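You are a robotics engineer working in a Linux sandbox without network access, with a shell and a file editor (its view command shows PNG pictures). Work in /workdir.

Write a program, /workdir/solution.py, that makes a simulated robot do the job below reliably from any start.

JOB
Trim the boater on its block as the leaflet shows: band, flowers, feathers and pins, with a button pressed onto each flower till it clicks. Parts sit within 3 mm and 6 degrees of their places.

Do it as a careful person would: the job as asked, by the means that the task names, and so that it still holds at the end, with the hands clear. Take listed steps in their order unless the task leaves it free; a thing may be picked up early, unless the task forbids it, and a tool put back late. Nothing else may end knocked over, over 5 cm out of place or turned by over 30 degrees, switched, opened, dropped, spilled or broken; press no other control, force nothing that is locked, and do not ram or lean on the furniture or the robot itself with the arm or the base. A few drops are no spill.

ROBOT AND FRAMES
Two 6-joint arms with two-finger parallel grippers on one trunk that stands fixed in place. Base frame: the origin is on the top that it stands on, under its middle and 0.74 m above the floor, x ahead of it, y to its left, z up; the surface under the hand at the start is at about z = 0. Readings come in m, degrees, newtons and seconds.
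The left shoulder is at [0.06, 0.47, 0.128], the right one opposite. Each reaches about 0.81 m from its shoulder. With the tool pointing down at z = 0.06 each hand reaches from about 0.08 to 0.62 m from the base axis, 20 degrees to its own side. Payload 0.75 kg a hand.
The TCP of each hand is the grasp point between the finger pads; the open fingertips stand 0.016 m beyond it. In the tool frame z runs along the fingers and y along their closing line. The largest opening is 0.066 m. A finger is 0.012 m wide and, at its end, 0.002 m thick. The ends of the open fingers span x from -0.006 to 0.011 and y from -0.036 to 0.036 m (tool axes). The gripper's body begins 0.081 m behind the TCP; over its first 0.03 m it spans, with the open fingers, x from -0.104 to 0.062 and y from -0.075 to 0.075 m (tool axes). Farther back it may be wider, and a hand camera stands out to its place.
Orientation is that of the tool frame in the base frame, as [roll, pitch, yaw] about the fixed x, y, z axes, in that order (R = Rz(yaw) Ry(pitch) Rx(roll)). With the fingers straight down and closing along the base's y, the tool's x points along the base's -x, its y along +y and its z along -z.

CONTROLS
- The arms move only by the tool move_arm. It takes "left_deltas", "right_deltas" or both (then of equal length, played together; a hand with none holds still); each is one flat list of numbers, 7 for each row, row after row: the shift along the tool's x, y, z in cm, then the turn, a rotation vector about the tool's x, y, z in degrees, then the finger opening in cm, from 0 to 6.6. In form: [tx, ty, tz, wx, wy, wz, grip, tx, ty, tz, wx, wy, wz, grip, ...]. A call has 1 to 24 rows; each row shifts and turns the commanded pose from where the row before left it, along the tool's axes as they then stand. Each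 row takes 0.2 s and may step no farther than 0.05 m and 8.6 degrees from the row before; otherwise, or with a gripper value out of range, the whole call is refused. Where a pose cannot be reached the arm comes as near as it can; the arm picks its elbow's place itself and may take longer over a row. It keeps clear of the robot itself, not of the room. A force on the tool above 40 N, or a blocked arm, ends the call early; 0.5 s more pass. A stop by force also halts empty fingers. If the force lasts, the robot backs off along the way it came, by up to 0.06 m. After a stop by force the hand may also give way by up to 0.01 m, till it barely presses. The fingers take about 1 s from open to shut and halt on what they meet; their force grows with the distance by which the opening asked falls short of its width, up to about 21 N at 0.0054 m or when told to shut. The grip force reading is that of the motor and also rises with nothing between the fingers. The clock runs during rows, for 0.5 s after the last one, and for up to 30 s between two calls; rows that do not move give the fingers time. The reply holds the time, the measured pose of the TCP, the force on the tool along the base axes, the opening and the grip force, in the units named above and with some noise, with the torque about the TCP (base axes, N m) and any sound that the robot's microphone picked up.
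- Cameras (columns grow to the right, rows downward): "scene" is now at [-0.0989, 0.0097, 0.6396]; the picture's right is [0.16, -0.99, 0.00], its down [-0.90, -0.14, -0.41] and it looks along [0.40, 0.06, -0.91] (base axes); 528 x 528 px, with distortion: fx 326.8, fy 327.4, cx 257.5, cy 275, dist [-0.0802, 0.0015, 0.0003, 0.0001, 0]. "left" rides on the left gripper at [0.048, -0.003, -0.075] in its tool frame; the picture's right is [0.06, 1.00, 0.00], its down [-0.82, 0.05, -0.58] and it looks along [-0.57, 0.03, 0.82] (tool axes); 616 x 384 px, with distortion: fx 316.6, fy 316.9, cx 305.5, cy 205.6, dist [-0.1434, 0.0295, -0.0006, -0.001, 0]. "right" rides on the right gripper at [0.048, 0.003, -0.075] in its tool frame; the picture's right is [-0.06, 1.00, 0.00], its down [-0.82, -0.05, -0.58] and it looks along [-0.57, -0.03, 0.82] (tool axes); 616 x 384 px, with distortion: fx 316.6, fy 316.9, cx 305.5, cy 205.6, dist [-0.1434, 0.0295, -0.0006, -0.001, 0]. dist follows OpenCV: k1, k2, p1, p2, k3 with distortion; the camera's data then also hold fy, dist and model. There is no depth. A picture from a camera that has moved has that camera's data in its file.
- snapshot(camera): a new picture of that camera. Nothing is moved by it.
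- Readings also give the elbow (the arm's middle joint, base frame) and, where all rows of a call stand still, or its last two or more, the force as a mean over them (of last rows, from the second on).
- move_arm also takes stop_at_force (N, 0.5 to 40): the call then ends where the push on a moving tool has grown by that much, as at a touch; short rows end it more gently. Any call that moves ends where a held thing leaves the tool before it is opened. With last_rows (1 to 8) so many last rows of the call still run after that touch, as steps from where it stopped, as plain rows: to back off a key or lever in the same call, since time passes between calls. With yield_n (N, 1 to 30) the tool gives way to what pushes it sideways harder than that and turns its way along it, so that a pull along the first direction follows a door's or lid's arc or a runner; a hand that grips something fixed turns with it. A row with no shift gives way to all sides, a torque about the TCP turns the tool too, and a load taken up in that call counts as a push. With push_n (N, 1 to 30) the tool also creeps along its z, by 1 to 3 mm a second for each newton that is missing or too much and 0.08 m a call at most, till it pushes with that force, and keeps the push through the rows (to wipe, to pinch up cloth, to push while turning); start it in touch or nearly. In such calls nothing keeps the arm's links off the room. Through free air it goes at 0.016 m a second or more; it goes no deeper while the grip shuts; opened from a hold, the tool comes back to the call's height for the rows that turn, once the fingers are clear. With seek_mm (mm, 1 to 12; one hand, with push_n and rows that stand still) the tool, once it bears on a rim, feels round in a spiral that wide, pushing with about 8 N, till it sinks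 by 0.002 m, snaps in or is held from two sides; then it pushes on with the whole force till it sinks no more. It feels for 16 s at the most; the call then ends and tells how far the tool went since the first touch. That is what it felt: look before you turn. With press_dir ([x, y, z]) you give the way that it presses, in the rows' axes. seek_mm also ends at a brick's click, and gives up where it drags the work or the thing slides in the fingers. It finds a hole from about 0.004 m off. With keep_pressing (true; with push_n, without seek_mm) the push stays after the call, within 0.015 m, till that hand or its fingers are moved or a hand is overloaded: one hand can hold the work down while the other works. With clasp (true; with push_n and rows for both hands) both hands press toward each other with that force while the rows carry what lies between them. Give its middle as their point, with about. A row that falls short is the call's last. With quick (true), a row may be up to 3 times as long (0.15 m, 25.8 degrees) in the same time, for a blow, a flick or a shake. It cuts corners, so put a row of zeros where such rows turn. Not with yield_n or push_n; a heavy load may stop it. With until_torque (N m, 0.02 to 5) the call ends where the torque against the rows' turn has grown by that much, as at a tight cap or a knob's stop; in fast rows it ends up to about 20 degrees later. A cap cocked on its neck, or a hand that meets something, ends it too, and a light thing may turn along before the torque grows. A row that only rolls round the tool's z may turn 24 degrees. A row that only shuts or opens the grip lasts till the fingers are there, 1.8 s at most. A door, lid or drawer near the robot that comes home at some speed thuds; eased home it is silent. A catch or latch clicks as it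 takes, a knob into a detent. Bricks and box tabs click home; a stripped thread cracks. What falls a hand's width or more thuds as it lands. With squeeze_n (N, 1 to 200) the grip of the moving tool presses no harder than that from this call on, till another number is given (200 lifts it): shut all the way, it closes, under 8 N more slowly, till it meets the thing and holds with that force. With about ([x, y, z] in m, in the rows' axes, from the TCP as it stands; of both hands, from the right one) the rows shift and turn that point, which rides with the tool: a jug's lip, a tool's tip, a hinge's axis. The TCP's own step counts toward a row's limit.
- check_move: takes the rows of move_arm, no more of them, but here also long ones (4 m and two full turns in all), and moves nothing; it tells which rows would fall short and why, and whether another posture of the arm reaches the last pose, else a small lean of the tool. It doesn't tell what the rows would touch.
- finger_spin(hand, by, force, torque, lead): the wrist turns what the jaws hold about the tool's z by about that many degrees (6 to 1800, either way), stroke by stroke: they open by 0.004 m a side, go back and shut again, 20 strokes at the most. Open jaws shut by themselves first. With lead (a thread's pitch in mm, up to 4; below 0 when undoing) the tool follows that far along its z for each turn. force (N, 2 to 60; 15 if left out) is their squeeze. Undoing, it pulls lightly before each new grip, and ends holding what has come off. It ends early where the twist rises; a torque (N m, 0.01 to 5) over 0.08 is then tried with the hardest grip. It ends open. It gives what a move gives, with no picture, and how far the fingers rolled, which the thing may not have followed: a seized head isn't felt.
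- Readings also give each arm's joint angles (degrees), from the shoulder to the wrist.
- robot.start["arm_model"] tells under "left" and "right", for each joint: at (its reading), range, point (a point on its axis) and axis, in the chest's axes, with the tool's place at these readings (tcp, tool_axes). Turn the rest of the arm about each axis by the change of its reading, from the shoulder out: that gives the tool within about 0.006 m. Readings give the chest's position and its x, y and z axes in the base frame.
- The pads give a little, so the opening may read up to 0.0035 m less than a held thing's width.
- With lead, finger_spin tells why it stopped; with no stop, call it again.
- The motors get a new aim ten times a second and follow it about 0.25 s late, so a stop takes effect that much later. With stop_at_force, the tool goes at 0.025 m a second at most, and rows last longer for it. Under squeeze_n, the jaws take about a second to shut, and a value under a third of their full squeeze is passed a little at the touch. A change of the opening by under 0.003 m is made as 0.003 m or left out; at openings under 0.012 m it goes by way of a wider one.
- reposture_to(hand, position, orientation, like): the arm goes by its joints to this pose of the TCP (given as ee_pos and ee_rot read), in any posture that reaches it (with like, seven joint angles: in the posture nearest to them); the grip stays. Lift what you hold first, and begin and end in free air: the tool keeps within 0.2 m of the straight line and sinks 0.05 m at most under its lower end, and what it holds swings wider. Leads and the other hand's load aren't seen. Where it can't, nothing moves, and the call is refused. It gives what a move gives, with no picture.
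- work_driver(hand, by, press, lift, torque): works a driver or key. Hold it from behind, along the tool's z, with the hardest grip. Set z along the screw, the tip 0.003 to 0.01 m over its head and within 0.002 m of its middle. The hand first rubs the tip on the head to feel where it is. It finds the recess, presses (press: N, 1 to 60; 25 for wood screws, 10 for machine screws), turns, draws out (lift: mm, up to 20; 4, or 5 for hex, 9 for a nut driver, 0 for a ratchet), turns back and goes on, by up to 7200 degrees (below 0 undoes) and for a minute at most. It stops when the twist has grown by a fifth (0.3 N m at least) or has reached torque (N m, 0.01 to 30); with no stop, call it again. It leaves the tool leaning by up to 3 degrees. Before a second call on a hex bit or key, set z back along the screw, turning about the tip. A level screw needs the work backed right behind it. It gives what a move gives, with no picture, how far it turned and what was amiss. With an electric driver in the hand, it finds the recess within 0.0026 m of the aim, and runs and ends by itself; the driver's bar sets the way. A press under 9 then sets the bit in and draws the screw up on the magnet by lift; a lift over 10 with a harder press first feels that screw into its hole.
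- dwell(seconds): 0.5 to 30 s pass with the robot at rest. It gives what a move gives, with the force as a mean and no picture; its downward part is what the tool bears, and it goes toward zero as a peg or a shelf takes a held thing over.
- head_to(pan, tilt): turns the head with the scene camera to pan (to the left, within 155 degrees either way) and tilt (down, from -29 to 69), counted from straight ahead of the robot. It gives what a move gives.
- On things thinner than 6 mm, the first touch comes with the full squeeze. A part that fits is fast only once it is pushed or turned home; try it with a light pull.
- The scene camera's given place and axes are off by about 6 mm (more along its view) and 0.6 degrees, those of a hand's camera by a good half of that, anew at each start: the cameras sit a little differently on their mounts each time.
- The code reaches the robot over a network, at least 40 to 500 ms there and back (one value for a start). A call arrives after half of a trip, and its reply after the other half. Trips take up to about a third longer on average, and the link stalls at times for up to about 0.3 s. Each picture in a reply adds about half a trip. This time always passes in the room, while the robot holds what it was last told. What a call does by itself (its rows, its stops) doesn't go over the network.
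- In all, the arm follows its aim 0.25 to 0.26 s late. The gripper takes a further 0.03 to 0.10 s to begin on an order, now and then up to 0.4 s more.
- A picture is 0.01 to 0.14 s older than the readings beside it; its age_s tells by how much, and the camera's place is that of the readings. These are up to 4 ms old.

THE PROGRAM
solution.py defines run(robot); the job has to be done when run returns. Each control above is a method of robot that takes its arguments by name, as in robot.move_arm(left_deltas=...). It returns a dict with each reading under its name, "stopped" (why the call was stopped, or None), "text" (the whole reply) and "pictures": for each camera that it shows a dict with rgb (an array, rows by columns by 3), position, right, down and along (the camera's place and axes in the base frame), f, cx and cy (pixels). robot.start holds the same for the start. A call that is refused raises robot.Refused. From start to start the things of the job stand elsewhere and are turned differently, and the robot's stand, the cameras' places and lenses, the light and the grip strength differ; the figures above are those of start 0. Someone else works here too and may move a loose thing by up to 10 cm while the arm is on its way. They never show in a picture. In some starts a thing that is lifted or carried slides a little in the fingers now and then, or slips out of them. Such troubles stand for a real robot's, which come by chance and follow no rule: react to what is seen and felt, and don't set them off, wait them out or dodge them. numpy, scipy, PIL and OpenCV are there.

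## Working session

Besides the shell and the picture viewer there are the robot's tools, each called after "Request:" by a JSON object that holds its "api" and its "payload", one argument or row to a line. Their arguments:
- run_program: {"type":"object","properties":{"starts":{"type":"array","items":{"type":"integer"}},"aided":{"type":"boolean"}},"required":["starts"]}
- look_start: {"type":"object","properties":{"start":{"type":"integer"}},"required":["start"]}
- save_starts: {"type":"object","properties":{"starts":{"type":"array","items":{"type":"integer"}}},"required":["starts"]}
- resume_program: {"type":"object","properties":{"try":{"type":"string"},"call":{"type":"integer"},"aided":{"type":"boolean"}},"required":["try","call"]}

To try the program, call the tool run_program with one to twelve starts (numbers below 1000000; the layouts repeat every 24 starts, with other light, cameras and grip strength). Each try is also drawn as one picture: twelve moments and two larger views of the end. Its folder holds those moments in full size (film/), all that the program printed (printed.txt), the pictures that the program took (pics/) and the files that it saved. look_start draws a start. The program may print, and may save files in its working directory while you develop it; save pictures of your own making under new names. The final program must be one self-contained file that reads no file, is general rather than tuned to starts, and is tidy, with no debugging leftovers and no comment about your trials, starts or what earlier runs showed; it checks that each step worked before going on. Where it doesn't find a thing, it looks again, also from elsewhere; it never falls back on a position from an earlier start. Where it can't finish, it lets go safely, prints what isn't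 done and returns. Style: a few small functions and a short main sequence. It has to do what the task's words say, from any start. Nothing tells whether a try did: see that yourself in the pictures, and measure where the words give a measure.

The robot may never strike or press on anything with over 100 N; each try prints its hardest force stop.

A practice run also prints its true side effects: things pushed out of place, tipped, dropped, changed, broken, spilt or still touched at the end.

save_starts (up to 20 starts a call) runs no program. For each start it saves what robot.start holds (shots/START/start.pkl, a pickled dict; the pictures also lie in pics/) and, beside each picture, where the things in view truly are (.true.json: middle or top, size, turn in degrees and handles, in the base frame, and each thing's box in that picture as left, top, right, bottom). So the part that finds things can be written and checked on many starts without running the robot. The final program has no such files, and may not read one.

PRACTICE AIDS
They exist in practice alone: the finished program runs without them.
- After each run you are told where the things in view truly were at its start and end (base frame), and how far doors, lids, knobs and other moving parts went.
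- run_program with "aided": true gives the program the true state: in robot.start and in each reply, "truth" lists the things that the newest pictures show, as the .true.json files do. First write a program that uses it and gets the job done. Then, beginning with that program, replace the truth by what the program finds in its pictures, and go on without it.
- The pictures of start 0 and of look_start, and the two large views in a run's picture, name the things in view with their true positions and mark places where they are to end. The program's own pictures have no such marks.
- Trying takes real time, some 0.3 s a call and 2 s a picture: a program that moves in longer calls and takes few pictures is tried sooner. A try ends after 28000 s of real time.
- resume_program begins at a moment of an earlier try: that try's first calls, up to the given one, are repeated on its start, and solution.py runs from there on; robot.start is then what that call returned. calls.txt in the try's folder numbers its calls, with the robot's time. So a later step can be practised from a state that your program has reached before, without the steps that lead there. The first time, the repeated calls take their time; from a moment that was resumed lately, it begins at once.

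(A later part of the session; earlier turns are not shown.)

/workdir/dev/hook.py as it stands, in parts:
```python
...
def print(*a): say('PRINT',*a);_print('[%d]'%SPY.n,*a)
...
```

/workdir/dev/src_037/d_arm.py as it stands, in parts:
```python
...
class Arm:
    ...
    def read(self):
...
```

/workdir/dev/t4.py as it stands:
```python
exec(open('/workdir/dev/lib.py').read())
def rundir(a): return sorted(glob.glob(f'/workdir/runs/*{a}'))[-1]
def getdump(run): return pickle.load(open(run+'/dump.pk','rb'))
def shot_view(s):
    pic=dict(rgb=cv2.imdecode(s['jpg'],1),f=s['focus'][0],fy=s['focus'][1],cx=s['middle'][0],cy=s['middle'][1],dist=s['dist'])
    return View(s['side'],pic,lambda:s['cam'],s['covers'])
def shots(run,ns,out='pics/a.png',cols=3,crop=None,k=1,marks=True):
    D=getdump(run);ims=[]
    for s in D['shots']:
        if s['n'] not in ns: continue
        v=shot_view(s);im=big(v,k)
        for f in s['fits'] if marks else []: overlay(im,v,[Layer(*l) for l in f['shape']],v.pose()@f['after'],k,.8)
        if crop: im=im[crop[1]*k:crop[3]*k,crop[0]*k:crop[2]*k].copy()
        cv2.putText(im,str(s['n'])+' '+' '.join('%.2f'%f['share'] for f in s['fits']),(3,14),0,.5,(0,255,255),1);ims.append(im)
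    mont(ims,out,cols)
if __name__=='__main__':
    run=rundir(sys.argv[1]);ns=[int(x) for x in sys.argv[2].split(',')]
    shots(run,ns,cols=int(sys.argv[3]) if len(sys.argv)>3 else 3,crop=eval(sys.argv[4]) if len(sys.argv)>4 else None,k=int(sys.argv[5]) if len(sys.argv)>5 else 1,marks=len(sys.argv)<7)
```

```bash
cd /workdir && cat src/h_work.py
```

```text
# ---------------------------------------------------------------- looking

IN_HAND = np.array([1.5, 0.5, 1.5, 2, 4, 2])      # spread of a part's pose about the pads
SLIDE = np.array([5, 0.5, 5, 2, 10, 2])           # what it may slide on the way
NUDGE = (0.7, 0.7, 0.1, 0.1, 0.1, 1)              # what a touch may move the hat and its band
SIGHT = PADS @ turn('y', -28)                     # its z is the camera's line of sight to the pads


def survey(cell, view):
    """Search a view for whatever is not located. The head's view renews what lies on the table."""
    search, hat, holder = Survey(cell, view), cell['hat'], cell['holder']
    loose = [t for t in cell.things.values() if isinstance(t, Part) and t.kind.search and not t.carrier]
    if view.camera is None:
        for thing in [part for part in loose if not part.known] + [holder]:
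            thing.forget()
        if not hat.located() or cell.see(view, hat) < 0.5:
            hat.forget()
    for thing, find in ((hat, search.hat), (holder, search.holder)):
        if not thing.located():
            find(thing)
    if hat.located():
        for easel in [t for t in cell.things.values() if t.shape is EASEL and cell.room is None]:
            search.easel(easel)
        for part in loose:
            if not part.located():
                part.kind.search(search, part)
        if view.camera is None:
            cell.room = search.room()


def all_views(cell):
    """Views of the table: from the head, then from the hands, round the hat and farther out."""
    for pan in (0, 35, -35, 0):
        yield cell.snapshot(pan)
    for radius, tilt in ((130, 30), (280, 0)) if cell['hat'].located() else ():
        for angle in (180, 240, 290, 340, 120, 70, 20):
            point = place(cell['hat'].pose() @ turn('z', angle) @ shift(radius))
            try:
                yield view_from(cell.arms, point, 260, angle + 180, tilt)
            except Trouble:
                continue


def find(thing):
    for view in all_views(thing.cell):
        survey(thing.cell, view)
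        if isinstance(thing, Part) and thing.lost is not None:
            trace(view, thing)
        if thing.located():
            return
    raise Trouble(f'the {thing.name} is not to be seen')


def calibrate(arm):
    """Learn an arm's errors from its camera's views of the hat and of its own fingertips, which are
    surest to be found when they are close together."""
    cell, hat, side = arm.cell, arm.cell['hat'], SIDE[arm.side]
    for yaw, tilt, distance, opening in ((-50, 15, 300, 26), (10, 10, 270, 50), (-100, 30, 250, 66)):
        view = view_from([arm], place(hat.pose()) + (0, 0, 35), distance, yaw * side, tilt, opening)
        covers, view.covers = view.covers, []
        fit(cell.belief, view, finger_shape(arm.width), arm.pose, 0.6)
        view.covers = covers
        cell.see(view, hat, 0.6)


def see_hat(view, part):
    """Find the hat by its brim and bare pegs, then by the other parts on it, the plainest first."""
    cell, hat = part.cell, part.cell['hat']
    hat.shape = hat_shape(peg for colour, peg in PEGS.items() if cell[f'{colour} flower'].carrier is not hat)
    marks = [t for t in cell.things.values() if t.carrier is hat and t is not part and t.kind.period]
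    marks.sort(key=lambda t: (t is cell['band'], norm(view.project([place(t.pose())]) - view.size * (0.5, 0.3))))
    return max(cell.see(view, thing, 0.55) for thing in [hat] + marks)


def take_bearings(arm, part):
    """A picture, in which the hat and the other parts on it are found; say how well they showed."""
    view = arm.snapshot()
    return view, see_hat(view, part)


def glance(arm, part, least=0.45):
    """Refine the belief with a picture of a part; say if it showed."""
    return arm.cell.see(take_bearings(arm, part)[0], part, least) >= least


def check_hold(arm, part):
    """See how a part sits in the fingers, as it may have slid; say if the hat showed too."""
    if not holds(arm, part.grip):
        raise Trouble(f'the {part.name} has slipped')
    if part.grip.lean or part.kind.tip and not part.grip.sets:
        return False
    belief, (view, bearings) = part.belief, take_bearings(arm, part)
    view.pose = lambda: arm.pose() @ SIGHT @ from_step(belief['illusion']) @ inv(SIGHT) @ arm.mount()

    def refit(sigma, keep, least):
        belief.fade('illusion', (0, 0, part.kind.illusion, 5 * part.slim, 5 * part.slim, 0))
        before = belief.mean.copy(), belief.cov.copy()
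        belief.fade(part.name, part.spread(sigma), keep)
        share = arm.cell.see(view, part, least)
        if share < least:
            belief.mean, belief.cov = before
        return share

    share = refit(IN_HAND, 0.7, 0.7)
    clearly = max(0.6, share + 0.15)
    if share < 0.7 and not (part.grip.sets and refit(SLIDE, 0, clearly) >= clearly):
        refit(IN_HAND, 0.7, 0.45)
    return bearings > 0.4


def check_colour(view, flower):
    """Sunlight bleaches the pale flowers, so from the head one may have been taken for another."""
    search, top = Survey(flower.cell, view), apply(flower.pose(), FLOWER_FACE)
    shares = {flower.cell[f'{colour} flower']: search.share(search.like(colour, 0), top) for colour in PEGS}
    other = max(shares, key=shares.get)
    if shares[other] > 2 * shares[flower] + 0.1 and not other.carrier:
        other.put(flower.pose(), standing(3, 3))
        other.known = True
        raise Gone(flower)


def first_look(arm, part):
    """Make sure of a part, and of what stands close by it, before reaching for it."""
    cell, view = arm.cell, arm.snapshot()
    see_hat(view, part)
    if part.carrier is cell['holder']:
        cell.see(view, part.carrier, 0.55)
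    if not part.stands():
        share = cell.see(view, part)
    else:
        yaws = {360: (-12, -6, 0, 6, 12), 60: (0, 20, 40), 0: (0,)}[part.kind.period]
        share = cell.match(view, part, part.pose() @ turn('z', yaws), standing(5, 20 / len(yaws)))
    if share < 0.5:
        raise Gone(part)
    if part.kind is KINDS['flower'] and part.stands():
        check_colour(view, part)
    for other in cell.things.values():
        if isinstance(other, Part) and other is not part and other.located() and not other.carrier:
            if norm(place(other.pose() - part.pose())) < 90:
                cell.see(view, other, 0.6)


def at_rest(view, part, least):
    """Find a part near where it was let go; say if it showed. A feather may lean to its curved side,
    and a flower may have spun."""
    T, seat, shares = part.spot if part.carrier is part.seat else part.local(), part.carrier, []
    guesses = (T @ turn('x', (0, -4.3)) if part.kind is KINDS['feather'] else
               T @ turn('z', range(0, 60, 12)) if part.kind is KINDS['flower'] else [T])
    for guess in guesses:
        part.rest(guess, seat)
        shares.append(part.cell.see(view, part, 2))
    part.rest(guesses[np.argmax(shares)], seat)
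    return part.cell.see(view, part, least) >= least


def views_of(part, arms):
    """Close views of a part, from one side after another."""
    cell, middle = part.cell, apply(part.pose(), part.cloud).mean(0) if not part.carrier else place(part.pose())
    inward = np.degrees(np.arctan2(*(place(cell['hat'].pose()) - middle)[1::-1]))
    (yaw, distance), eyes = (-40, 270) if part is cell['band'] else (inward / 4, 190), []
    nudged(cell)
    for aside in (0, 50, -50):
        view = view_from(arms, middle, distance, yaw + aside, 30, shunned=eyes)
        eyes.append(place(view.pose()))
        see_hat(view, part)
        yield view


def examine(part):
    """Find out from three sides how a part lies that has gone astray."""
    views, arms, T = [part.cell.snapshot()] if part.shape is BAND else [], list(part.cell.arms), part.pose()
    for view in views_of(part, arms):
        view.pose, arms[:] = view.pose().copy, [view.camera]
        views.append(view)
    part.forget()
    share, found = identify(views, part, T)
    part.put(found, part.spread(np.array([2, 2, 2, 3, 3, 3])))
    if share < 0.55:
        part.put(T, SLIDE)
        raise Gone(part)
    if part.stands():
        part.put(shift(*found[:2, 3]) @ turn('z', heading(found)), standing(2, 3))
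    part.seen = True


def inspect(part):
    """Make sure of a part on the hat or in the holder."""
    cell = part.cell
    for view in views_of(part, cell.arms):
        if part.carrier is cell['holder']:
            cell.match(view, part.carrier, part.carrier.pose() @ turn('z', (0, -4, 4)), standing(5, 3))
        part.seen = at_rest(view, part, 0.6)
        if part.seen:
            return
    raise Gone(part)


class Gone(Trouble):
    """A part is not where it was believed to be."""

    def __init__(self, part):
        super().__init__(f'the {part.name} is not where it was')
        holder = part.cell['holder']
        part.cell.doubts.append(part.mark(part.pose()))
        if part.carrier is part.seat or part.troubles > 1:
            part.stray()
        (holder if part.carrier is holder and part.troubles < 3 else part).forget()


# ---------------------------------------------------------------- handling

def holds(arm, grip):
    return 0.45 * grip.width < arm.width + 1 < grip.width + 5


def back_off(arm, way=STANDOFF):
    arm.line(arm.pose() @ shift(0, 0, -10), 4, rest=0, push=0)
    arm.line(arm.pose() @ shift(0, 0, 10 - way), 15)


def close_on(arm, part, grip, tool, pose=None):
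    """From the standoff, bring the fingers round a part, or round another pose of it, and shut them."""
    def target(back=0):
        return (pose or part.pose)() @ tool @ shift(0, 0, -back)

    arm.line(target(24), 12)
    if not glance(arm, part, 0.35) and not pose:
        back_off(arm)
        raise Gone(part)
    there = arm.descend(target(), within=0.8, along=target()[:3, 2]) < 4
    if there:
        arm.grip(0, squeeze_n=grip.squeeze)
    if not (there and holds(arm, grip)):
        arm.grip(grip.opening)
        back_off(arm)
        raise Trouble(f'the fingers missed the {part.name}')
    held = inv(arm.pose()) @ target() @ inv(grip.tool)
    held[1, 3] -= (held @ grip.tool @ PADS)[1, 3]
    part.grip, part.fumbled = grip, False
    part.put(held, part.spread(IN_HAND), arm, PADS)


def pick(part):
    rest, seen = onward(part, ways_to_set(part)), None
    for _ in range(3):
        _, arm, grip, tool = choose_grip(part, rest)
        standoff = part.pose() @ tool @ shift(0, 0, -STANDOFF)
        if arm is seen and norm(to_step(inv(arm.pose()) @ standoff)) < 25:
            break
        arm.other().park()
        arm.opening = grip.opening
        arm.travel(standoff)
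        first_look(arm, part)
        seen = arm
    arm.opening, seated = grip.opening, part.carrier
    close_on(arm, part, grip, tool)
    if seated:
        arm.line(shift(0, 0, part.kind.entry + 5) @ arm.pose(), 4, push=0)
        arm.line(shift(0, 0, 30) @ arm.pose())
    else:
        back_off(arm)
    check_hold(arm, part)


def lower(arm, part, goal, entry, drop):
    """Bring a held part to `drop` above goal(); it slips into something for the last `entry` millimetres.
    If it lands on the rim, it is lifted and tried a little aside."""
    def tool(height, aside=(0, 0)):
        T = shift(0, 0, height) @ goal() @ inv(part.local())
        sight = turn('z', heading(T @ SIGHT @ turn('y', -90)))
        return shift(*sight[:2, :2] @ aside) @ T

    def reach(height, within, stride=6, patience=20):
        tip = apply(part.local(), [(0, 0, part.kind.tip)])[0]
        left = arm.descend(tool(height, aside), tip, within, 2 if height > drop else 1.2, stride, patience=patience)
        if height < entry:
            nudged(part.cell)
        look(height)
        return left < 4

    def look(height):
        if not check_hold(arm, part) and height > entry > 0:
            find(part.cell['hat'])
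            raise Trouble('the hat was not where it was believed')

    arm.other().park()
    arm.travel(tool(entry + 35))
    nudged(part.cell)
    look(entry + 35)
    stages = [height for height in (22, 8) if drop + 3 < height < entry - 10] + [drop]
    for *aside, patience in part.kind.tries:
        reach(entry + 11, 2, 12)
        arrived = reach(entry + 4, 0.5) and all(reach(height, 1.2, 6, patience) for height in stages)
        off = place(part.pose() - goal())
        if not entry or arrived and off[2] < drop + 3.5 and (norm(off[:2]) < 4 or part.kind.tip):
            return
        arm.line(shift(0, 0, max(tool(entry + 18)[2, 3] - arm.pose()[2, 3], 5)) @ arm.pose(), 4, push=0)
        check_hold(arm, part)
    part.fumbled = not part.kind.tip
    raise Trouble(f'the {part.name} does not go home')


def nudged(cell):
    for name in ('hat', 'band'):
        cell.belief.loosen(name, NUDGE)


def let_go(arm, part, T, seat):
    """Ease the fingers off a part that should now come to the pose T on its seat, and check it."""
    if part.grip.squeeze > 4:
        arm.grip(0, squeeze_n=2)
    arm.grip(min(part.grip.opening, arm.width + 12))
    part.rest(T, seat)
    part.settings, part.seen = part.settings + (seat is part.seat), False
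    nudged(part.cell)
    back_off(arm, 60)
    part.seen = at_rest(take_bearings(arm, part)[0], part, 0.5)


def straighten(part):
    """Line up a part that is twisted or leans in its place, by a pinch where it should be."""
    _, arm, grip, tool = cheapest(ways_to_hold(part, part.goal(), 1, part.cell.arms, part.kind.rights),
                                  f'straighten the {part.name}')
    arm.other().park()
    arm.opening = grip.opening
    arm.travel(part.goal() @ tool @ shift(0, 0, -STANDOFF))
    glance(arm, part)
    close_on(arm, part, grip, tool, part.goal)
    if grip.sets:
        arm.line(shift(0, 0, 2) @ arm.pose(), 2, push=0)
        check_hold(arm, part)
        arm.descend(part.goal() @ inv(part.local()), place(part.local()), 0.5, 1.5)
    let_go(arm, part, part.spot, part.seat)


def hand_over(giver, part):
    giver.other().park()
    _, taker, grip, meeting = choose_meeting(giver, part)
    giver.travel(meeting @ inv(part.local()))
    check_hold(giver, part)
    taker.opening = grip.opening
    taker.travel(part.pose() @ grip.tool @ shift(0, 0, -STANDOFF))
    if not glance(taker, part):
        part.belief.loosen(part.name, SLIDE)
        if not glance(taker, part):
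            raise Trouble(f'the {taker.side} hand does not see the {part.name}')
    close_on(taker, part, grip, grip.tool)
    giver.grip(giver.width + 20)
    back_off(giver)


def set_down(arm, part):
    spot = choose_relay(arm, part)
    lower(arm, part, lambda: spot, 0, 1.5)
    let_go(arm, part, spot, None)
    part.seen &= not part.grip.lean


def deliver(part):
    """Put a held part in its place, or pass it on toward a better grip."""
    arm, settings = part.holder(), ways_to_set(part)
    way, least = next((way, least) for way, least in zip(settings, onward(part, settings))
                      if way.arm is arm and way.grip is part.grip)
    if way.cost <= min(least + 2, HOPELESS) and not part.fumbled:
        spot = part.spot @ way.tool @ inv(part.grip.tool)
        lower(arm, part, lambda: part.seat.pose() @ spot, part.kind.entry, part.kind.drop)
        let_go(arm, part, spot, part.seat)
    elif part.kind.tip and not part.grip.lean:
        hand_over(arm, part)
    else:
        set_down(arm, part)


def press(button):
    """Bear down on a button with the shut fingertips, harder and harder, till it clicks."""
    cell, choices = button.cell, []
    tips = shift(3, 0, 16)
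    tilts = np.repeat((0, 12, 24), 12)
    tools = np.array([hand_pose((0, 0, BUTTON_TOP), 30 * k, tilt) @ inv(tips) for k, tilt in enumerate(tilts)])
    for arm in cell.arms:
        poses = np.array([shift(0, 0, height) @ button.goal() @ tools for height in (0, 40)])
        costs = strain(arm, poses, 0, cell.bodies(*cell.arms, button)).max(0) + tilts / 8
        choices.append(Choice(costs.min(), arm, None, tools[costs.argmin()]))
    _, arm, _, tool = cheapest(choices, f'press the {button.name}')
    arm.other().park()
    arm.opening = 0
    arm.travel(shift(0, 0, 30) @ button.goal() @ tool)
    arm.grip(0, squeeze_n=200)
    glance(arm, button)
    arm.descend(shift(0, 0, 3) @ button.goal() @ tool, place(tips))
    start, clicks = arm.aim(button.goal() @ tool), cell.clicks
    for force in range(5, 46, 5):
        arm.follow([start], push=force)
        if cell.clicks > clicks:
            break
    arm.line(shift(0, 0, 40) @ arm.pose(), 5, push=0)
    nudged(cell)
    if cell.clicks == clicks:
        raise Trouble(f'the {button.name} did not click')


# ---------------------------------------------------------------- the job

def recover(part):
    """After a trouble: note if a part was lost, trust it no more unseen, and get the hands clear."""
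    arm = part.holder()
    if arm:
        arm.grip(0, squeeze_n=part.grip.squeeze)
    if arm and not holds(arm, part.grip):
        part.stray()
        if norm(place(part.pose() - part.goal())) < 70:
            part.rest(part.spot, part.seat)
        else:
            part.forget()
    elif part.located() and not part.carrier:
        if part.troubles > 1:
            part.cell.doubts += [place(part.pose())] * (part.lost is None)
            part.stray()
        part.forget()
    part.seen = False
    for arm in part.cell.arms:
        if arm.pose()[2, 3] < 150:
            arm.line(shift(0, 0, min(170 - arm.pose()[2, 3], 90)) @ arm.pose(), 6, push=0)


def next_step(part, clicked):
    """What brings a part nearer to being attached, or None if it is."""
    if not part.cell['hat'].located():
        return lambda part: find(part.cell['hat'])
    if part.holder():
        return deliver
    if clicked:
        return None
    if not part.located():
        return find
    if not part.seen and (part.carrier or part.lost is not None):
        return inspect if part.carrier else examine
    if not part.sits():
        return straighten if part.kind.rights and part.sits(10, 45) else pick
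    return press if part.base else None


def attach(part):
    """Bring a part to its place from wherever it is; say whether that worked."""
    clicks, failed, part.seen = part.cell.clicks, False, False
    for attempt in range(40):
        try:
            if failed:
                recover(part)
            if part.base and (failed or not attempt) and not part.holder() and not attach(part.base):
                break
            step, failed = next_step(part, part.base and part.cell.clicks > clicks), False
            if step is None:
                return True
            step(part)
        except (Trouble, part.cell.robot.Refused) as trouble:
            print(f'{trouble}; trying again')
            part.troubles, failed = part.troubles + 1, True
            if part.troubles > 7:
                break
    return False


def withdraw(arm):
    """Leave what a hand still holds on the table, and get the hand clear."""
    with suppress(Trouble, arm.cell.robot.Refused):
        if arm.load():
            set_down(arm, arm.load())
    with suppress(Trouble, arm.cell.robot.Refused):
        arm.opening = arm.opening if arm.load() else 66
        arm.park()


def run(robot):
    cell = Cell(robot)
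    parts = leaflet(cell)
    try:
        find(cell['hat'])
        for arm in cell.arms[::-1]:
            calibrate(arm)
        survey(cell, cell.snapshot())
        while parts and attach(parts[0]):
            parts.pop(0)
    except (Trouble, robot.Refused) as trouble:
        print(trouble)
    for arm in cell.arms:
        withdraw(arm)
    print('Not done: ' + ', '.join(dict.fromkeys(part.name for part in parts)) if parts else 'The boater is trimmed.')
```

```bash
cd /workdir && cat dev/hook.py; cat dev/p1.py; ls runs/037_start140 | head -20; grep -n "button\|press\|click\|snap" runs/037_start140/log.txt | cut -c1-170 | head -120
```

```text
# ======== development hooks
import pickle, os, sys, time as _time, traceback
np.set_printoptions(precision=1, suppress=True, linewidth=200)
LOG=[];SHOTS=[];SPY=None;CELL=None
def say(*a): LOG.append('[%d] '%SPY.n+' '.join(str(x) for x in a))
_print=print
def print(*a): say('PRINT',*a);_print('[%d]'%SPY.n,*a)
class Spy:
    def __init__(s, robot): s.r=robot; s.start=robot.start; s.Refused=robot.Refused; s.log=[]; s.n=0; s.hat=None; s.truth=robot.start.get('truth'); s.last=robot.start
    def __getattr__(s, name):
        f=getattr(s.r,name)
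        def call(**kw):
            out=f(**kw); s.n+=1
            if out.get('truth'):
                s.truth=out['truth'];s.hat=([t for t in s.truth if 'boater' in t['name']] or [s.hat])[0]
                if s.hat and s.hat not in s.truth: s.truth=s.truth+[s.hat]
            if 'time' in out: s.last=out
            s.log.append((s.n,name,kw,{k:v for k,v in out.items() if k not in ('pictures','text')}))
            extra=[l for l in out['text'].split('\n') if not l.startswith(('time','left','right','chest','head','taken','truth','stops so far'))]+[k+': '+str(v) for k,v in out.items() if 'out of reach' in k]
            if out.get('stopped') or (extra and name!='check_move' and name!='snapshot'): say('  !!',name,(out.get('stopped') or '')[:90] or ' | '.join(extra)[:200])
            return out
        return call
def true(t):
    key={'hat':'boater'}.get(t.name,t.name.replace(' flower',' felt') if t.name.endswith('flower') else t.name if 'feather' in t.name else t.name.split()[-1])
    c=[x for x in SPY.truth or [] if (key in x['name'] if key!='pin' else 'hat pin' in x['name'])]
    if t.located(): c.sort(key=lambda x:norm(np.array(x['centre'])*1e3-place(t.pose())))
    return (np.array(c[0]['centre'])*1e3,c[0]['yaw'],c[0]['tilt']) if c else ()
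def where(t):
    if not t.located(): return t.name+' ?'
    T=t.pose();return '%s %s yaw %.1f tilt %.1f'%(t.name,place(T),heading(T),np.degrees(np.arccos(min(T[2,2],1))))+(' TRUE %s %s %s'%true(t) if true(t) else '')
def shot(v):
    SHOTS.append(dict(n=SPY.n,side=v.camera.side if v.camera else 'scene',fits=[],cam=v.pose(),covers=v.covers,focus=v.focus,middle=v.middle,dist=v.dist,poses={t.name:t.pose() for t in CELL.things.values() if t.located()},jpg=cv2.imencode('.jpg',v.rgb.astype(np.uint8),[1,97,cv2.IMWRITE_JPEG_SAMPLING_FACTOR,cv2.IMWRITE_JPEG_SAMPLING_FACTOR_444])[1]));v.shot=SHOTS[-1];return v
def wrap_(owner,name,after):
    f=getattr(owner,name) if owner else globals().get(name)
    if f is None: return
    def g(*a,**k):
        out=f(*a,**k);after(out,*a,**k);return out
    setattr(owner,name,g) if owner else globals().__setitem__(name,g)
wrap_(Arm,'snapshot',lambda v,*a:shot(v));wrap_(Cell,'head_view',lambda v,*a:shot(v))
def _cell(out,c,r):
    global CELL;CELL=c
wrap_(Cell,'__init__',_cell)
_fit=fit
def fit(belief,view,shape,pose,least=0.5,hidden=None):
    T0=inv(view.pose())@pose(); s=_fit(belief,view,shape,pose,least,hidden)
    if hasattr(view,'shot') and least<2:
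        view.shot['fits'].append(dict(shape=[tuple(l) for l in shape],before=T0,after=inv(view.pose())@pose(),share=s,least=least,world=pose())); view.shot['cam']=view.pose()
    return s
def fits():
    return ' '.join('%.2f(%.1f)'%(f['share'],norm(place(f['after']-f['before']))) for f in SHOTS[-1]['fits'])
gi=lambda p,g:[k for k,x in enumerate(p.kind.grips+p.kind.rescues) if x is g][0]
wrap_(None,'survey',lambda o,c,v:say('survey',*[t.name.split()[0][:3]+t.name.split()[-1][0]+('(%d,%d)'%tuple(t.pose()[:2,3]) if t.located() else '?') for t in c.things.values() if not t.carrier]))
wrap_(None,'calibrate',lambda o,a:say('calibrated',a.side,[' '.join('%.2f'%f['share'] for f in s['fits']) for s in SHOTS[-3:]],a.belief[a.side]))
wrap_(None,'glance',lambda o,a,p,*r:say('   glance',a.side[0],fits(),where(p)))
wrap_(None,'check_hold',lambda o,a,p:say('   hold',a.side[0],fits(),where(p),'| in hand',to_step(p.grip.tool@p.local()),'w%.1f'%a.width))
wrap_(None,'at_rest',lambda o,v,p,l:say('   rest',fits(),where(p),'off',to_step(inv(p.goal())@p.pose()) if p.carrier and p.seat.located() else ''))
wrap_(None,'examine',lambda o,p:say(' EXAMINED',where(p)))
wrap_(None,'find_patch',lambda o,v,p,*r:say('  patch',len(v),o))
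wrap_(None,'trace',lambda o,v,p:say('  trace',where(p)))
wrap_(None,'identify',lambda o,v,p,pt:say('  recognised %.2f'%o[0],place(o[1]),'tilt %d'%np.degrees(np.arccos(np.clip(o[1][2,2],-1,1)))))
wrap_(None,'inspect',lambda o,p:say(' inspected',p.name,p.sits()))
wrap_(None,'straighten',lambda o,p:say(' straightened',p.name,p.sits()))
wrap_(None,'first_look',lambda o,a,p:say('   first',a.side[0],fits(),where(p)))
wrap_(None,'choose_grip',lambda o,p,r:say('GRIP',p.name,o.arm.side,gi(p,o.grip),'%.1f'%o.cost))
wrap_(None,'choose_meeting',lambda o,a,p:say(' meeting',gi(p,o.grip),'%.1f'%o.cost,place(o.tool),heading(o.tool)))
wrap_(None,'choose_relay',lambda o,a,p:say(' relay',place(o)))
wrap_(None,'close_on',lambda o,a,p,*r:say(' closed %.1f'%a.width,to_step(p.grip.tool@p.local())))
wrap_(Arm,'descend',lambda o,a,T,*r,**k:say('   descend left %.1f'%o,to_step(inv(T)@a.pose()),SPY.last[a.side+'_wrist_force']))
wrap_(None,'let_go',lambda o,a,p,*r:say(' let go','hat',*true(CELL['hat']),'band',*true(CELL['band'])))
_cc=check_colour
def check_colour(view,f):
    s=Survey(f.cell,view);top=apply(f.pose(), FLOWER_FACE)
    say('   colour',f.name,*['%s %.2f'%(c,s.share(s.like(c,0),top)) for c in PEGS]);_cc(view,f)
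wrap_(None,'press',lambda o,p:say(' pressed'))
def judge():
    hat=true(CELL['hat'])
    if not hat: return
    H=shift(*hat[0][:2])@turn('z',hat[1]+90);out=['hat yaw %d'%(hat[1]+90)]
    MID={'band':(4.4,0,13),'flower':(0,0,5.5),'button':(0,0,7),'pin':(0,0,10.3),'feather':(0,1.4,41.5)}
    for p in CELL.things.values():
        if isinstance(p,Part) and p.grip and true(p):
            G=H@(p.spot if p.seat is CELL['hat'] else CELL['band'].spot@p.spot);c,yaw,tilt=true(p)
            d=c-apply(G,[MID[p.name.split()[-1]]])[0];y=wrap(yaw-heading(G),p.kind.period) if p.kind.period else 0
            out.append('%s%s %.0f,%.0f,%.0f y%.0f t%d%s'%(p.name[0],p.name.split()[-1][:2],*d,y,tilt,' BAD' if norm(d)>3 or np.hypot(y,tilt)>6 else ''))
    print(' | '.join(out))
_run=run
def run(robot):
    global SPY;SPY=spy=Spy(robot);t0=_time.process_time()
    try:
        _run(spy)
        if spy.truth: CELL.snapshot();judge()
    except Exception: print(traceback.format_exc()[-1200:])
    print('calls',spy.n,'pictures',len(SHOTS),'time',spy.last['time'],'cpu %.0f'%(_time.process_time()-t0),'MB',__import__('resource').getrusage(0).ru_maxrss//1024)
    pickle.dump(dict(log=spy.log,shots=SHOTS,start={k:v for k,v in robot.start.items() if k!='pictures'}),open('dump.pk','wb'));open('log.txt','w').write('\n'.join(LOG)+'\n')
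exec(open('/workdir/dev/t4.py').read().split("if __name__")[0])
def presses(run):
    D=getdump(run);L=open(run+'/log.txt').read().split('\n');log={n:(name,kw,o) for n,name,kw,o in D['log']}
    for k,l in enumerate(L):
        if ' pressed' in l or 'did not click' in l or ('PRINT' in l and 'passed its limit' in l):
            n1=int(l[1:].split(']')[0]);g=[x for x in L[:k] if 'descend' in x][-1];n0=int(g[1:].split(']')[0]);gl=[x for x in L[:k] if 'glance' in x][-1]
            side='left' if 'left_deltas' in log[n0][1] else 'right';col=gl.split('flower')[0].split()[-1]
            yield n0,n1,side,col,log,float(g.split('left')[1].split()[0]),g
def tr(o,key,near=None):
    c=[t for t in o.get('truth') or [] if key in t['name']]
    if near is not None: c.sort(key=lambda t:norm(np.subtract(t['centre'],near)))
    return c[0] if c else None
if __name__=='__main__':
  for run in sorted(glob.glob('runs/%s*'%sys.argv[1])):
    for n0,n1,side,col,log,_,g in presses(run):
        F=[tr(log[n][2],col+' felt') for n in range(n0,n1+1)];F=[f for f in F if f]
        B=[tr(log[n][2],'button',F[0]['centre']) for n in range(n0,n1+1)]
        print(run[-3:],n0,side[0],col[:3],'tilt %d'%np.degrees(np.arccos(-links(side,np.delete(log[n0][2][side+'_joint angles'],2))[1][2,2])),'yaw',*['%d'%wrap(f['yaw']-F[0]['yaw']) for f in F],'| Fz',*['%d'%log[n][2][side+'_wrist_force'][2] for n in range(n0,n1+1)],'| z',B[0]['centre'][2],B[-1] and B[-1]['centre'][2],'move',np.subtract(F[-1]['centre'],F[0]['centre'])[:2]*1e3)
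calls.txt
dump.pk
film
film.png
log.txt
pics
printed.txt
solution.py
113:[245] GRIP red flower's button left 1 5.0
114:[247]    first l 1.00(0.7) 1.00(0.1) 0.87(0.3) 0.00(0.0) 0.00(0.0) 0.87(0.6) 1.00(0.6) 0.97(0.6) red flower's button [ 150.4 -103.1    0. ] yaw -15.8 tilt 0.0 TRUE [ 
115:[247] GRIP red flower's button left 1 4.6
116:[249]    glance l 1.00(0.1) 0.96(0.4) 0.00(0.0) 0.00(0.0) 0.00(0.0) 0.00(0.0) 1.00(0.4) red flower's button [ 150.4 -103.2   -0. ] yaw -19.2 tilt 0.0 TRUE [ 151. -103
119:[260]    hold l 1.00(0.4) 0.93(0.2) 0.91(0.3) 0.00(0.0) 0.00(0.0) 0.00(0.0) 1.00(0.9) red flower's button [149.5 -80.8  56.1] yaw -78.6 tilt 1.8 TRUE [150. -81.  63.]
120:[264]    hold l 1.00(1.2) 0.94(0.2) 0.89(0.1) 0.85(0.1) 0.97(0.0) 0.94(0.5) 1.00(1.5) red flower's button [281.8 105.6  80.1] yaw -29.3 tilt 0.3 TRUE [283. 107.  86.]
122:[269]    hold l 0.98(0.2) 0.82(0.2) 0.85(0.1) 0.85(0.1) 0.00(0.0) 0.91(0.0) 0.96(1.0) red flower's button [279.5 105.5  55.5] yaw -29.9 tilt 0.3 TRUE [281. 107.  62.]
124:[272]    hold l 1.00(0.2) 0.83(0.2) 0.84(0.0) 0.87(0.1) 0.00(0.0) 0.83(0.1) 1.00(1.3) red flower's button [280.2 105.4  48.6] yaw -29.3 tilt 0.2 TRUE [281. 107.  55.]
126:[276]    hold l 1.00(0.2) 0.90(0.3) 0.87(0.2) 0.87(0.1) 0.00(0.0) 0.88(0.3) 0.96(0.5) red flower's button [279.2 105.9  38.7] yaw -29.6 tilt 0.4 TRUE [281. 107.  45.]
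127:[281]    rest 1.00(0.3) 0.85(0.1) 0.85(0.1) 0.85(0.0) 1.00(0.1) 0.85(0.1) 0.91(0.7) red flower's button [280.5 105.1  36.6] yaw 30.4 tilt 0.2 TRUE [281. 107.  45.] 27
129:[284]    glance l 0.98(0.5) 0.92(0.2) 0.88(0.2) 0.88(0.0) 0.00(0.0) 0.95(0.2) 0.94(0.4) red flower's button [280.9 104.9  36.3] yaw 30.4 tilt 0.2 TRUE [281. 107.  45.
131:[291]   !! move_arm heard: snap
132:[292]  pressed
135:[294] GRIP yellow flower's button left 1 3.7
136:[296]    first l 1.00(1.1) 0.89(0.3) 0.92(0.3) 0.86(0.2) 0.75(0.7) 0.94(0.5) 1.00(0.3) yellow flower's button [189.9 -66.7  -0. ] yaw 10.6 tilt 0.0 TRUE [191. -66.   
137:[296] GRIP yellow flower's button left 1 3.5
138:[298]    glance l 1.00(0.4) 0.88(0.1) 0.00(0.0) 0.70(0.1) 0.00(0.0) 0.65(0.1) 1.00(0.2) yellow flower's button [189.8 -66.9  -0.1] yaw 14.6 tilt 0.0 TRUE [191. -66.  
141:[308]    hold l 1.00(0.3) 0.85(0.1) 0.95(0.0) 0.77(0.0) 0.93(0.4) 0.61(0.3) 1.00(0.8) yellow flower's button [172.4 -60.4  56.7] yaw -15.5 tilt 1.1 TRUE [174. -59.  6
142:[310]    hold l 0.98(0.9) 0.85(0.3) 0.91(0.4) 0.90(0.1) 0.92(0.1) 0.87(0.4) 0.70(0.4) yellow flower's button [247.5  51.1  79.2] yaw 0.4 tilt 0.5 TRUE [249.  53.  86.
144:[314]    hold l 1.00(0.6) 0.73(0.1) 0.88(0.2) 0.88(0.1) 0.94(0.1) 0.82(0.1) 0.96(0.6) yellow flower's button [244.3  51.1  56.8] yaw 0.5 tilt 0.3 TRUE [245.  53.  63.
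146:[319]    hold l 1.00(0.6) 0.75(0.1) 0.92(0.1) 0.84(0.1) 0.86(0.1) 0.85(0.1) 1.00(0.5) yellow flower's button [246.4  50.7  49.3] yaw 0.9 tilt 0.4 TRUE [248.  52.  56.
148:[323]    hold l 1.00(0.3) 0.82(0.1) 0.91(0.0) 0.87(0.0) 0.90(0.0) 0.90(0.7) 0.81(3.5) yellow flower's button [245.3  51.5  41.9] yaw 0.5 tilt 0.3 TRUE [246.  53.  48.
149:[328]    rest 1.00(0.2) 0.78(0.2) 0.92(0.1) 0.91(0.1) 0.95(0.0) 0.88(0.7) 0.90(0.3) yellow flower's button [245.5  51.3  36.9] yaw 30.5 tilt 0.2 TRUE [246.  53.  45.]
151:[331]    glance l 0.98(0.6) 0.88(0.2) 0.92(0.2) 0.85(0.0) 0.87(0.0) 0.97(0.1) 1.00(0.1) yellow flower's button [245.7  51.4  36.9] yaw 30.5 tilt 0.2 TRUE [246.  53.  
153:[338]   !! move_arm heard: snap
154:[339]  pressed
157:[341] GRIP pink flower's button right 0 7.4
158:[345]    first r 0.97(0.8) 0.95(0.9) 0.00(0.0) 0.00(0.0) 0.00(0.0) 0.00(0.0) 0.95(1.6) pink flower's button [ 351.  -127.8   -0. ] yaw 18.4 tilt 0.0 TRUE [ 352. -127.
159:[345] GRIP pink flower's button right 6 10.4
160:[347]    first r 1.00(1.1) 0.00(0.0) 0.00(0.0) 0.00(0.0) 0.00(0.0) 0.00(0.0) 0.96(0.5) pink flower's button [ 351.3 -128.2   -0. ] yaw 7.0 tilt 0.0 TRUE [ 352. -127. 
161:[347] GRIP pink flower's button right 5 7.3
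162:[349]    first r 1.00(0.3) 1.00(0.4) 0.00(0.0) 0.00(0.0) 0.00(0.0) 0.00(0.0) 0.93(0.4) pink flower's button [ 351.1 -127.9   -0.1] yaw 30.0 tilt 0.0 TRUE [ 352. -127.
163:[351]    glance r 1.00(0.3) 0.00(0.0) 0.00(0.0) 0.00(0.0) 0.00(0.0) 0.00(0.0) 0.89(0.2) pink flower's button [ 351.2 -128.    -0.1] yaw 33.5 tilt 0.0 TRUE [ 352. -127
165:[355]   !! move_arm heard: snap
167:[359]   !! move_arm heard: snap, snap
170:[374]    hold r 1.00(0.6) 0.00(0.0) 0.00(0.0) 0.00(0.0) 0.00(0.0) 0.00(0.0) 1.00(1.0) pink flower's button [ 365.  -146.2   62.4] yaw 124.1 tilt 0.3 TRUE [ 365. -144.
171:[379]    hold r 1.00(2.6) 0.88(0.6) 0.95(0.6) 0.00(0.0) 0.00(0.0) 0.92(2.0) 1.00(0.7) pink flower's button [246.3 -18.7  77.8] yaw -29.4 tilt 0.3 TRUE [247. -17.  84.
173:[383]    hold r 1.00(0.1) 0.97(0.2) 0.94(0.3) 0.00(0.0) 0.00(0.0) 0.71(0.2) 1.00(1.0) pink flower's button [245.8 -16.5  57.4] yaw -29.3 tilt 0.2 TRUE [247. -15.  64.
175:[386]    hold r 1.00(0.2) 0.94(0.2) 0.95(0.2) 0.00(0.0) 0.00(0.0) 0.62(0.2) 0.96(1.1) pink flower's button [245.4 -16.8  49.4] yaw -29.3 tilt 0.3 TRUE [246. -15.  56.
177:[389]    hold r 1.00(0.0) 0.98(0.2) 0.93(0.3) 0.00(0.0) 0.00(0.0) 0.71(1.2) 0.96(1.2) pink flower's button [245.1 -16.3  39.3] yaw -29.6 tilt 0.5 TRUE [246. -15.  46.
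178:[394]    rest 1.00(0.4) 0.95(0.3) 0.50(0.0) 0.99(0.1) 0.95(0.2) 0.71(1.1) 1.00(0.5) pink flower's button [245.8 -16.8  36.5] yaw 30.6 tilt 0.2 TRUE [247. -15.  45.] -
182:[397] GRIP blue flower's button right 0 4.2
183:[399]    first r 0.00(0.0) 0.00(0.0) 0.00(0.0) 0.00(0.0) 0.00(0.0) 0.00(0.0) 1.00(0.6) blue flower's button [ 335.  -254.9    0. ] yaw 18.5 tilt 0.0 TRUE [ 336. -254.
184:[399] GRIP blue flower's button right 0 4.1
185:[401]    glance r 0.00(0.0) 0.00(0.0) 0.00(0.0) 0.00(0.0) 0.00(0.0) 0.00(0.0) 1.00(0.6) blue flower's button [ 335.  -254.6   -0. ] yaw 21.5 tilt 0.0 TRUE [ 336. -254
188:[410]    hold r 0.00(0.0) 0.00(0.0) 0.00(0.0) 0.00(0.0) 0.00(0.0) 0.00(0.0) 1.00(1.5) blue flower's button [ 337.5 -253.3   73. ] yaw -38.8 tilt 1.0 TRUE [ 338. -252.
189:[412]    hold r 1.00(0.8) 0.97(0.4) 0.88(0.1) 0.75(1.0) 0.00(0.0) 1.00(0.9) 1.00(1.0) blue flower's button [282.  -71.9  78.7] yaw 30.4 tilt 0.5 TRUE [283. -70.  85.]
191:[417]    hold r 1.00(0.2) 0.91(0.4) 0.84(0.1) 0.87(0.3) 0.00(0.0) 0.87(0.1) 0.60(0.0) 0.53(0.0) 0.60(9.7) blue flower's button [281.9 -68.9  56.6] yaw 31.2 tilt 0.4 T
193:[420]    hold r 1.00(0.1) 0.93(0.2) 0.85(0.0) 0.92(0.2) 0.00(0.0) 1.00(0.0) 1.00(3.5) blue flower's button [281.4 -71.3  47.8] yaw 30.7 tilt 0.8 TRUE [282. -70.  54.]
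195:[424]    hold r 1.00(0.3) 0.82(0.2) 0.87(0.0) 0.94(0.1) 0.00(0.0) 1.00(0.1) 1.00(4.3) blue flower's button [282.1 -70.2  39.2] yaw 30.6 tilt 0.7 TRUE [283. -69.  45.]
196:[429]    rest 1.00(0.5) 0.97(0.2) 0.89(0.1) 0.80(0.3) 0.00(0.0) 1.00(0.5) 1.00(0.2) blue flower's button [282.3 -70.1  36.6] yaw 30.9 tilt 0.4 TRUE [282. -69.  45.] 1
198:[432]    glance r 1.00(0.4) 0.99(0.1) 0.83(0.0) 0.82(0.3) 0.00(0.0) 1.00(0.1) 1.00(0.7) blue flower's button [282.1 -70.   37.2] yaw 30.9 tilt 0.4 TRUE [282. -69.  45
200:[442]   !! move_arm heard: snap
201:[443]  pressed
```

```bash
cd /workdir && sed -n 157,181p runs/037_start140/log.txt | cut -c1-230; cat runs/037_start140/printed.txt | tail -20; cat > /tmp/q.py <<'E'
exec(open('/workdir/dev/t4.py').read().split("if __name__")[0])
D=getdump('runs/037_start140')
for n,name,kw,o in D['log']:
    if 349<=n<=375:
        print(n,name,o.get('heard'),o.get('right_ee_pos'),o.get('right_ee_rot'),o.get('right_wrist_force'),o.get('right_joint angles'),o.get('stopped'))
E
python3 /tmp/q.py
```

```text
[341] GRIP pink flower's button right 0 7.4
[345]    first r 0.97(0.8) 0.95(0.9) 0.00(0.0) 0.00(0.0) 0.00(0.0) 0.00(0.0) 0.95(1.6) pink flower's button [ 351.  -127.8   -0. ] yaw 18.4 tilt 0.0 TRUE [ 352. -127.    7.] 0.0 0
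[345] GRIP pink flower's button right 6 10.4
[347]    first r 1.00(1.1) 0.00(0.0) 0.00(0.0) 0.00(0.0) 0.00(0.0) 0.00(0.0) 0.96(0.5) pink flower's button [ 351.3 -128.2   -0. ] yaw 7.0 tilt 0.0 TRUE [ 352. -127.    7.] 0.0 0
[347] GRIP pink flower's button right 5 7.3
[349]    first r 1.00(0.3) 1.00(0.4) 0.00(0.0) 0.00(0.0) 0.00(0.0) 0.00(0.0) 0.93(0.4) pink flower's button [ 351.1 -127.9   -0.1] yaw 30.0 tilt 0.0 TRUE [ 352. -127.    7.] 0.0 0
[351]    glance r 1.00(0.3) 0.00(0.0) 0.00(0.0) 0.00(0.0) 0.00(0.0) 0.00(0.0) 0.89(0.2) pink flower's button [ 351.2 -128.    -0.1] yaw 33.5 tilt 0.0 TRUE [ 352. -127.    7.] 0.0 0
[354]   !! move_arm heard: pop
[355]   !! move_arm heard: snap
[358]   !! move_arm heard: pop, pop
[359]   !! move_arm heard: snap, snap
[370]    descend left 0.6 [-3.4  0.2 -0.7  0.9  7.5  0.5] [0.0, -0.9, -1.7]
[371]  closed 16.6 [-1.  -0.2 -0.8 -1.   7.4  0. ]
[374]    hold r 1.00(0.6) 0.00(0.0) 0.00(0.0) 0.00(0.0) 0.00(0.0) 0.00(0.0) 1.00(1.0) pink flower's button [ 365.  -146.2   62.4] yaw 124.1 tilt 0.3 TRUE [ 365. -144.   70.] 1.0 0 | in hand [-0.4 -0.1 -1.  -1.   7.4  0. ] w16.6
[379]    hold r 1.00(2.6) 0.88(0.6) 0.95(0.6) 0.00(0.0) 0.00(0.0) 0.92(2.0) 1.00(0.7) pink flower's button [246.3 -18.7  77.8] yaw -29.4 tilt 0.3 TRUE [247. -17.  84.] -152.0 1 | in hand [-0.4 -0.2 -1.  -1.   7.4  0. ] w16.6
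[382]    descend left 1.8 [ 0.7 -0.3 -1.6 -0.1  0.  -0.1] [0.8, 2.0, 3.3]
[383]    hold r 1.00(0.1) 0.97(0.2) 0.94(0.3) 0.00(0.0) 0.00(0.0) 0.71(0.2) 1.00(1.0) pink flower's button [245.8 -16.5  57.4] yaw -29.3 tilt 0.2 TRUE [247. -15.  64.] -152.0 0 | in hand [-0.4 -0.1 -1.  -1.   7.4  0. ] w16.6
[385]    descend left 0.9 [ 0.1  0.3 -0.9 -0.1 -0.  -0.1] [0.7, 2.6, 3.7]
[386]    hold r 1.00(0.2) 0.94(0.2) 0.95(0.2) 0.00(0.0) 0.00(0.0) 0.62(0.2) 0.96(1.1) pink flower's button [245.4 -16.8  49.4] yaw -29.3 tilt 0.3 TRUE [246. -15.  56.] -152.0 0 | in hand [-0.4 -0.1 -1.  -1.   7.4  0. ] w16.6
[388]    descend left 1.0 [ 0.2 -0.  -1.   0.1 -0.1  0.3] [-0.1, 3.4, 2.9]
[389]    hold r 1.00(0.0) 0.98(0.2) 0.93(0.3) 0.00(0.0) 0.00(0.0) 0.71(1.2) 0.96(1.2) pink flower's button [245.1 -16.3  39.3] yaw -29.6 tilt 0.5 TRUE [246. -15.  46.] -153.0 0 | in hand [-0.6 -0.1 -0.9 -1.   7.4  0. ] w16.6
[394]    rest 1.00(0.4) 0.95(0.3) 0.50(0.0) 0.99(0.1) 0.95(0.2) 0.71(1.1) 1.00(0.5) pink flower's button [245.8 -16.8  36.5] yaw 30.6 tilt 0.2 TRUE [247. -15.  45.] -152.0 0 off [ 0.1 -0.3  0.4  0.  -0.   0. ]
[394]  let go hat [342.  20.  55.] -89.0 0 band [341.  17.  38.] -89.0 0
[397]    rest 1.00(0.5) 0.92(0.4) 0.65(1.1) 0.93(0.5) 0.90(2.1) 0.99(0.7) blue flower [281.1 -70.3  24.7] yaw 89.8 tilt 0.6 TRUE [282. -69.  31.] -29.0 0 off [-0.   0.3  0.7 -0.9 -0.2 59.1]
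[397]  inspected blue flower True
[655] The boater is trimmed.
[656] hat yaw 1 | bba -0,1,0 y0 t0 | rfl 0,1,0 y-1 t0 | yfl 0,0,0 y-1 t0 | pfl -1,1,0 y-1 t0 | bfl 0,0,0 y0 t0 | rbu 0,1,-1 y0 t0 | ybu -1,0,-1 y0 t0 | pbu 0,1,1 y0 t0 | bbu 0,0,0 y0 t0 | fpi -0,2,-0 y0 t0 | spi 1,2,-0 y0 t0 | gfe -1,0,0 y4 t0 | pfe -1,1,0 y2 t0
[656] calls 656 pictures 143 time 1198.6 cpu 159 MB 388
349 snapshot None None None None None None
350 move_arm None [0.3557, -0.1329, 0.0428] [179.6, -15.2, 117.0] [-6.1, -6.1, 1.0] [42.3, 22.3, 0.0, 97.1, 17.4, 57.4, 96.2] None
351 snapshot None None None None None None
352 move_arm None [0.3557, -0.131, 0.0355] [179.6, -15.2, 120.2] [-5.0, -4.0, 2.2] [42.4, 23.7, 0.0, 96.5, 17.6, 57.4, 93.0] None
353 move_arm None [0.3563, -0.1309, 0.0273] [179.9, -15.0, 120.4] [-3.0, -5.4, 2.4] [42.4, 24.8, 0.0, 96.4, 17.6, 56.8, 92.5] None
354 move_arm pop [0.3584, -0.1296, 0.0256] [179.4, -15.5, 120.4] [2.3, -1.6, 5.2] [42.2, 25.1, 0.0, 96.4, 18.3, 56.1, 91.9] None
355 move_arm snap [0.3581, -0.1296, 0.023] [179.7, -15.8, 119.9] [0.2, -3.8, 5.2] [42.0, 25.3, 0.0, 96.6, 18.8, 55.8, 91.8] None
356 move_arm None [0.358, -0.1299, 0.0223] [179.8, -16.4, 119.9] [2.2, -3.7, 7.7] [41.8, 25.4, 0.0, 96.8, 19.6, 55.7, 91.0] None
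357 move_arm None [0.3563, -0.1303, 0.0192] [-179.5, -16.9, 119.8] [-0.2, -6.7, 5.8] [41.6, 25.8, 0.0, 96.8, 20.3, 56.0, 90.4] None
358 move_arm pop, pop [0.3563, -0.1307, 0.0187] [-179.4, -17.2, 119.9] [2.6, -5.8, 4.4] [41.4, 25.9, 0.0, 96.9, 20.7, 56.1, 89.9] None
359 move_arm snap, snap [0.3561, -0.1306, 0.0187] [-179.3, -17.8, 119.6] [1.6, -6.8, 1.7] [41.2, 25.9, 0.0, 97.0, 21.4, 56.0, 89.6] None
360 move_arm None [0.3563, -0.1307, 0.0186] [-179.4, -18.4, 120.0] [3.9, -6.9, 0.5] [40.9, 25.9, 0.0, 97.1, 22.1, 56.0, 88.4] None
361 move_arm None [0.3564, -0.1304, 0.0187] [-179.4, -18.9, 119.8] [2.1, -8.1, 0.4] [40.7, 25.9, 0.0, 97.2, 22.8, 55.9, 88.1] None
362 move_arm None [0.356, -0.1305, 0.0187] [-179.3, -19.5, 119.8] [-0.2, -9.4, -2.4] [40.5, 25.9, 0.0, 97.4, 23.6, 56.0, 87.3] None
363 move_arm None [0.356, -0.1306, 0.0187] [-179.2, -20.0, 119.9] [-1.6, -12.5, -2.1] [40.3, 26.0, 0.0, 97.4, 24.2, 56.1, 86.6] None
364 move_arm None [0.356, -0.1305, 0.0188] [-179.2, -20.1, 120.0] [1.5, -12.2, -1.4] [40.2, 26.0, 0.0, 97.4, 24.3, 56.2, 86.5] None
365 move_arm None [0.3567, -0.1303, 0.0192] [-179.4, -20.7, 120.0] [2.6, -11.7, -2.7] [40.0, 26.1, 0.0, 97.4, 25.0, 56.1, 85.8] None
366 move_arm None [0.3566, -0.1303, 0.0194] [-179.2, -21.3, 119.8] [0.0, -13.6, -3.1] [39.7, 26.1, 0.0, 97.5, 25.7, 56.2, 85.3] None
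367 move_arm None [0.3566, -0.1302, 0.0194] [-179.2, -21.6, 119.7] [4.5, -10.9, -2.5] [39.6, 26.1, 0.0, 97.5, 26.1, 56.2, 85.0] None
368 move_arm None [0.3567, -0.1303, 0.0196] [-179.2, -21.9, 119.8] [0.0, -14.3, -5.4] [39.4, 26.1, 0.0, 97.5, 26.5, 56.3, 84.5] None
369 move_arm None [0.3555, -0.1305, 0.0202] [-178.8, -22.5, 119.8] [-2.0, -15.8, -4.5] [39.2, 26.2, 0.0, 97.5, 27.1, 56.9, 84.0] None
370 move_arm None [0.3568, -0.1308, 0.0199] [-179.0, -22.4, 119.8] [0.0, -0.9, -1.7] [39.2, 26.1, 0.0, 97.6, 27.0, 56.6, 84.0] None
371 move_arm None [0.3552, -0.1293, 0.0202] [-179.0, -22.4, 120.0] [-0.9, -1.6, -0.4] [39.4, 26.1, 0.0, 97.5, 27.0, 56.6, 84.0] None
372 move_arm None [0.3565, -0.1307, 0.0285] [-179.1, -22.3, 120.3] [0.1, 0.3, -5.3] [39.2, 25.3, 0.0, 97.0, 26.5, 57.9, 84.3] None
373 move_arm None [0.3693, -0.1474, 0.0828] [-179.3, -22.3, 120.7] [0.5, 0.9, -5.4] [36.5, 20.4, 0.0, 93.3, 24.4, 66.7, 85.7] None
374 snapshot None None None None None None
375 move_arm None [0.3683, -0.1468, 0.1515] [-178.7, -22.7, 120.7] [1.0, 0.8, -3.9] [36.4, 16.7, 0.0, 85.4, 23.3, 77.9, 90.5] None
```

```bash
cd /workdir && grep -h "heard" runs/0[2-3]*/log.txt | sed 's/^\[[0-9]*\]//' | sort | uniq -c | sort -rn | head -20; cat dev/t4.py
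```

```text
    187    !! move_arm heard: snap
      9    !! move_arm heard: thud
      1    !! move_arm heard: thud, thud
      1    !! move_arm heard: snap, snap
      1    !! move_arm heard: pop, pop
      1    !! move_arm heard: pop
exec(open('/workdir/dev/lib.py').read())
def rundir(a): return sorted(glob.glob(f'/workdir/runs/*{a}'))[-1]
def getdump(run): return pickle.load(open(run+'/dump.pk','rb'))
def shot_view(s):
    pic=dict(rgb=cv2.imdecode(s['jpg'],1),f=s['focus'][0],fy=s['focus'][1],cx=s['middle'][0],cy=s['middle'][1],dist=s['dist'])
    return View(s['side'],pic,lambda:s['cam'],s['covers'])
def shots(run,ns,out='pics/a.png',cols=3,crop=None,k=1,marks=True):
    D=getdump(run);ims=[]
    for s in D['shots']:
        if s['n'] not in ns: continue
        v=shot_view(s);im=big(v,k)
        for f in s['fits'] if marks else []: overlay(im,v,[Layer(*l) for l in f['shape']],v.pose()@f['after'],k,.8)
        if crop: im=im[crop[1]*k:crop[3]*k,crop[0]*k:crop[2]*k].copy()
        cv2.putText(im,str(s['n'])+' '+' '.join('%.2f'%f['share'] for f in s['fits']),(3,14),0,.5,(0,255,255),1);ims.append(im)
    mont(ims,out,cols)
if __name__=='__main__':
    run=rundir(sys.argv[1]);ns=[int(x) for x in sys.argv[2].split(',')]
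    shots(run,ns,cols=int(sys.argv[3]) if len(sys.argv)>3 else 3,crop=eval(sys.argv[4]) if len(sys.argv)>4 else None,k=int(sys.argv[5]) if len(sys.argv)>5 else 1,marks=len(sys.argv)<7)
```

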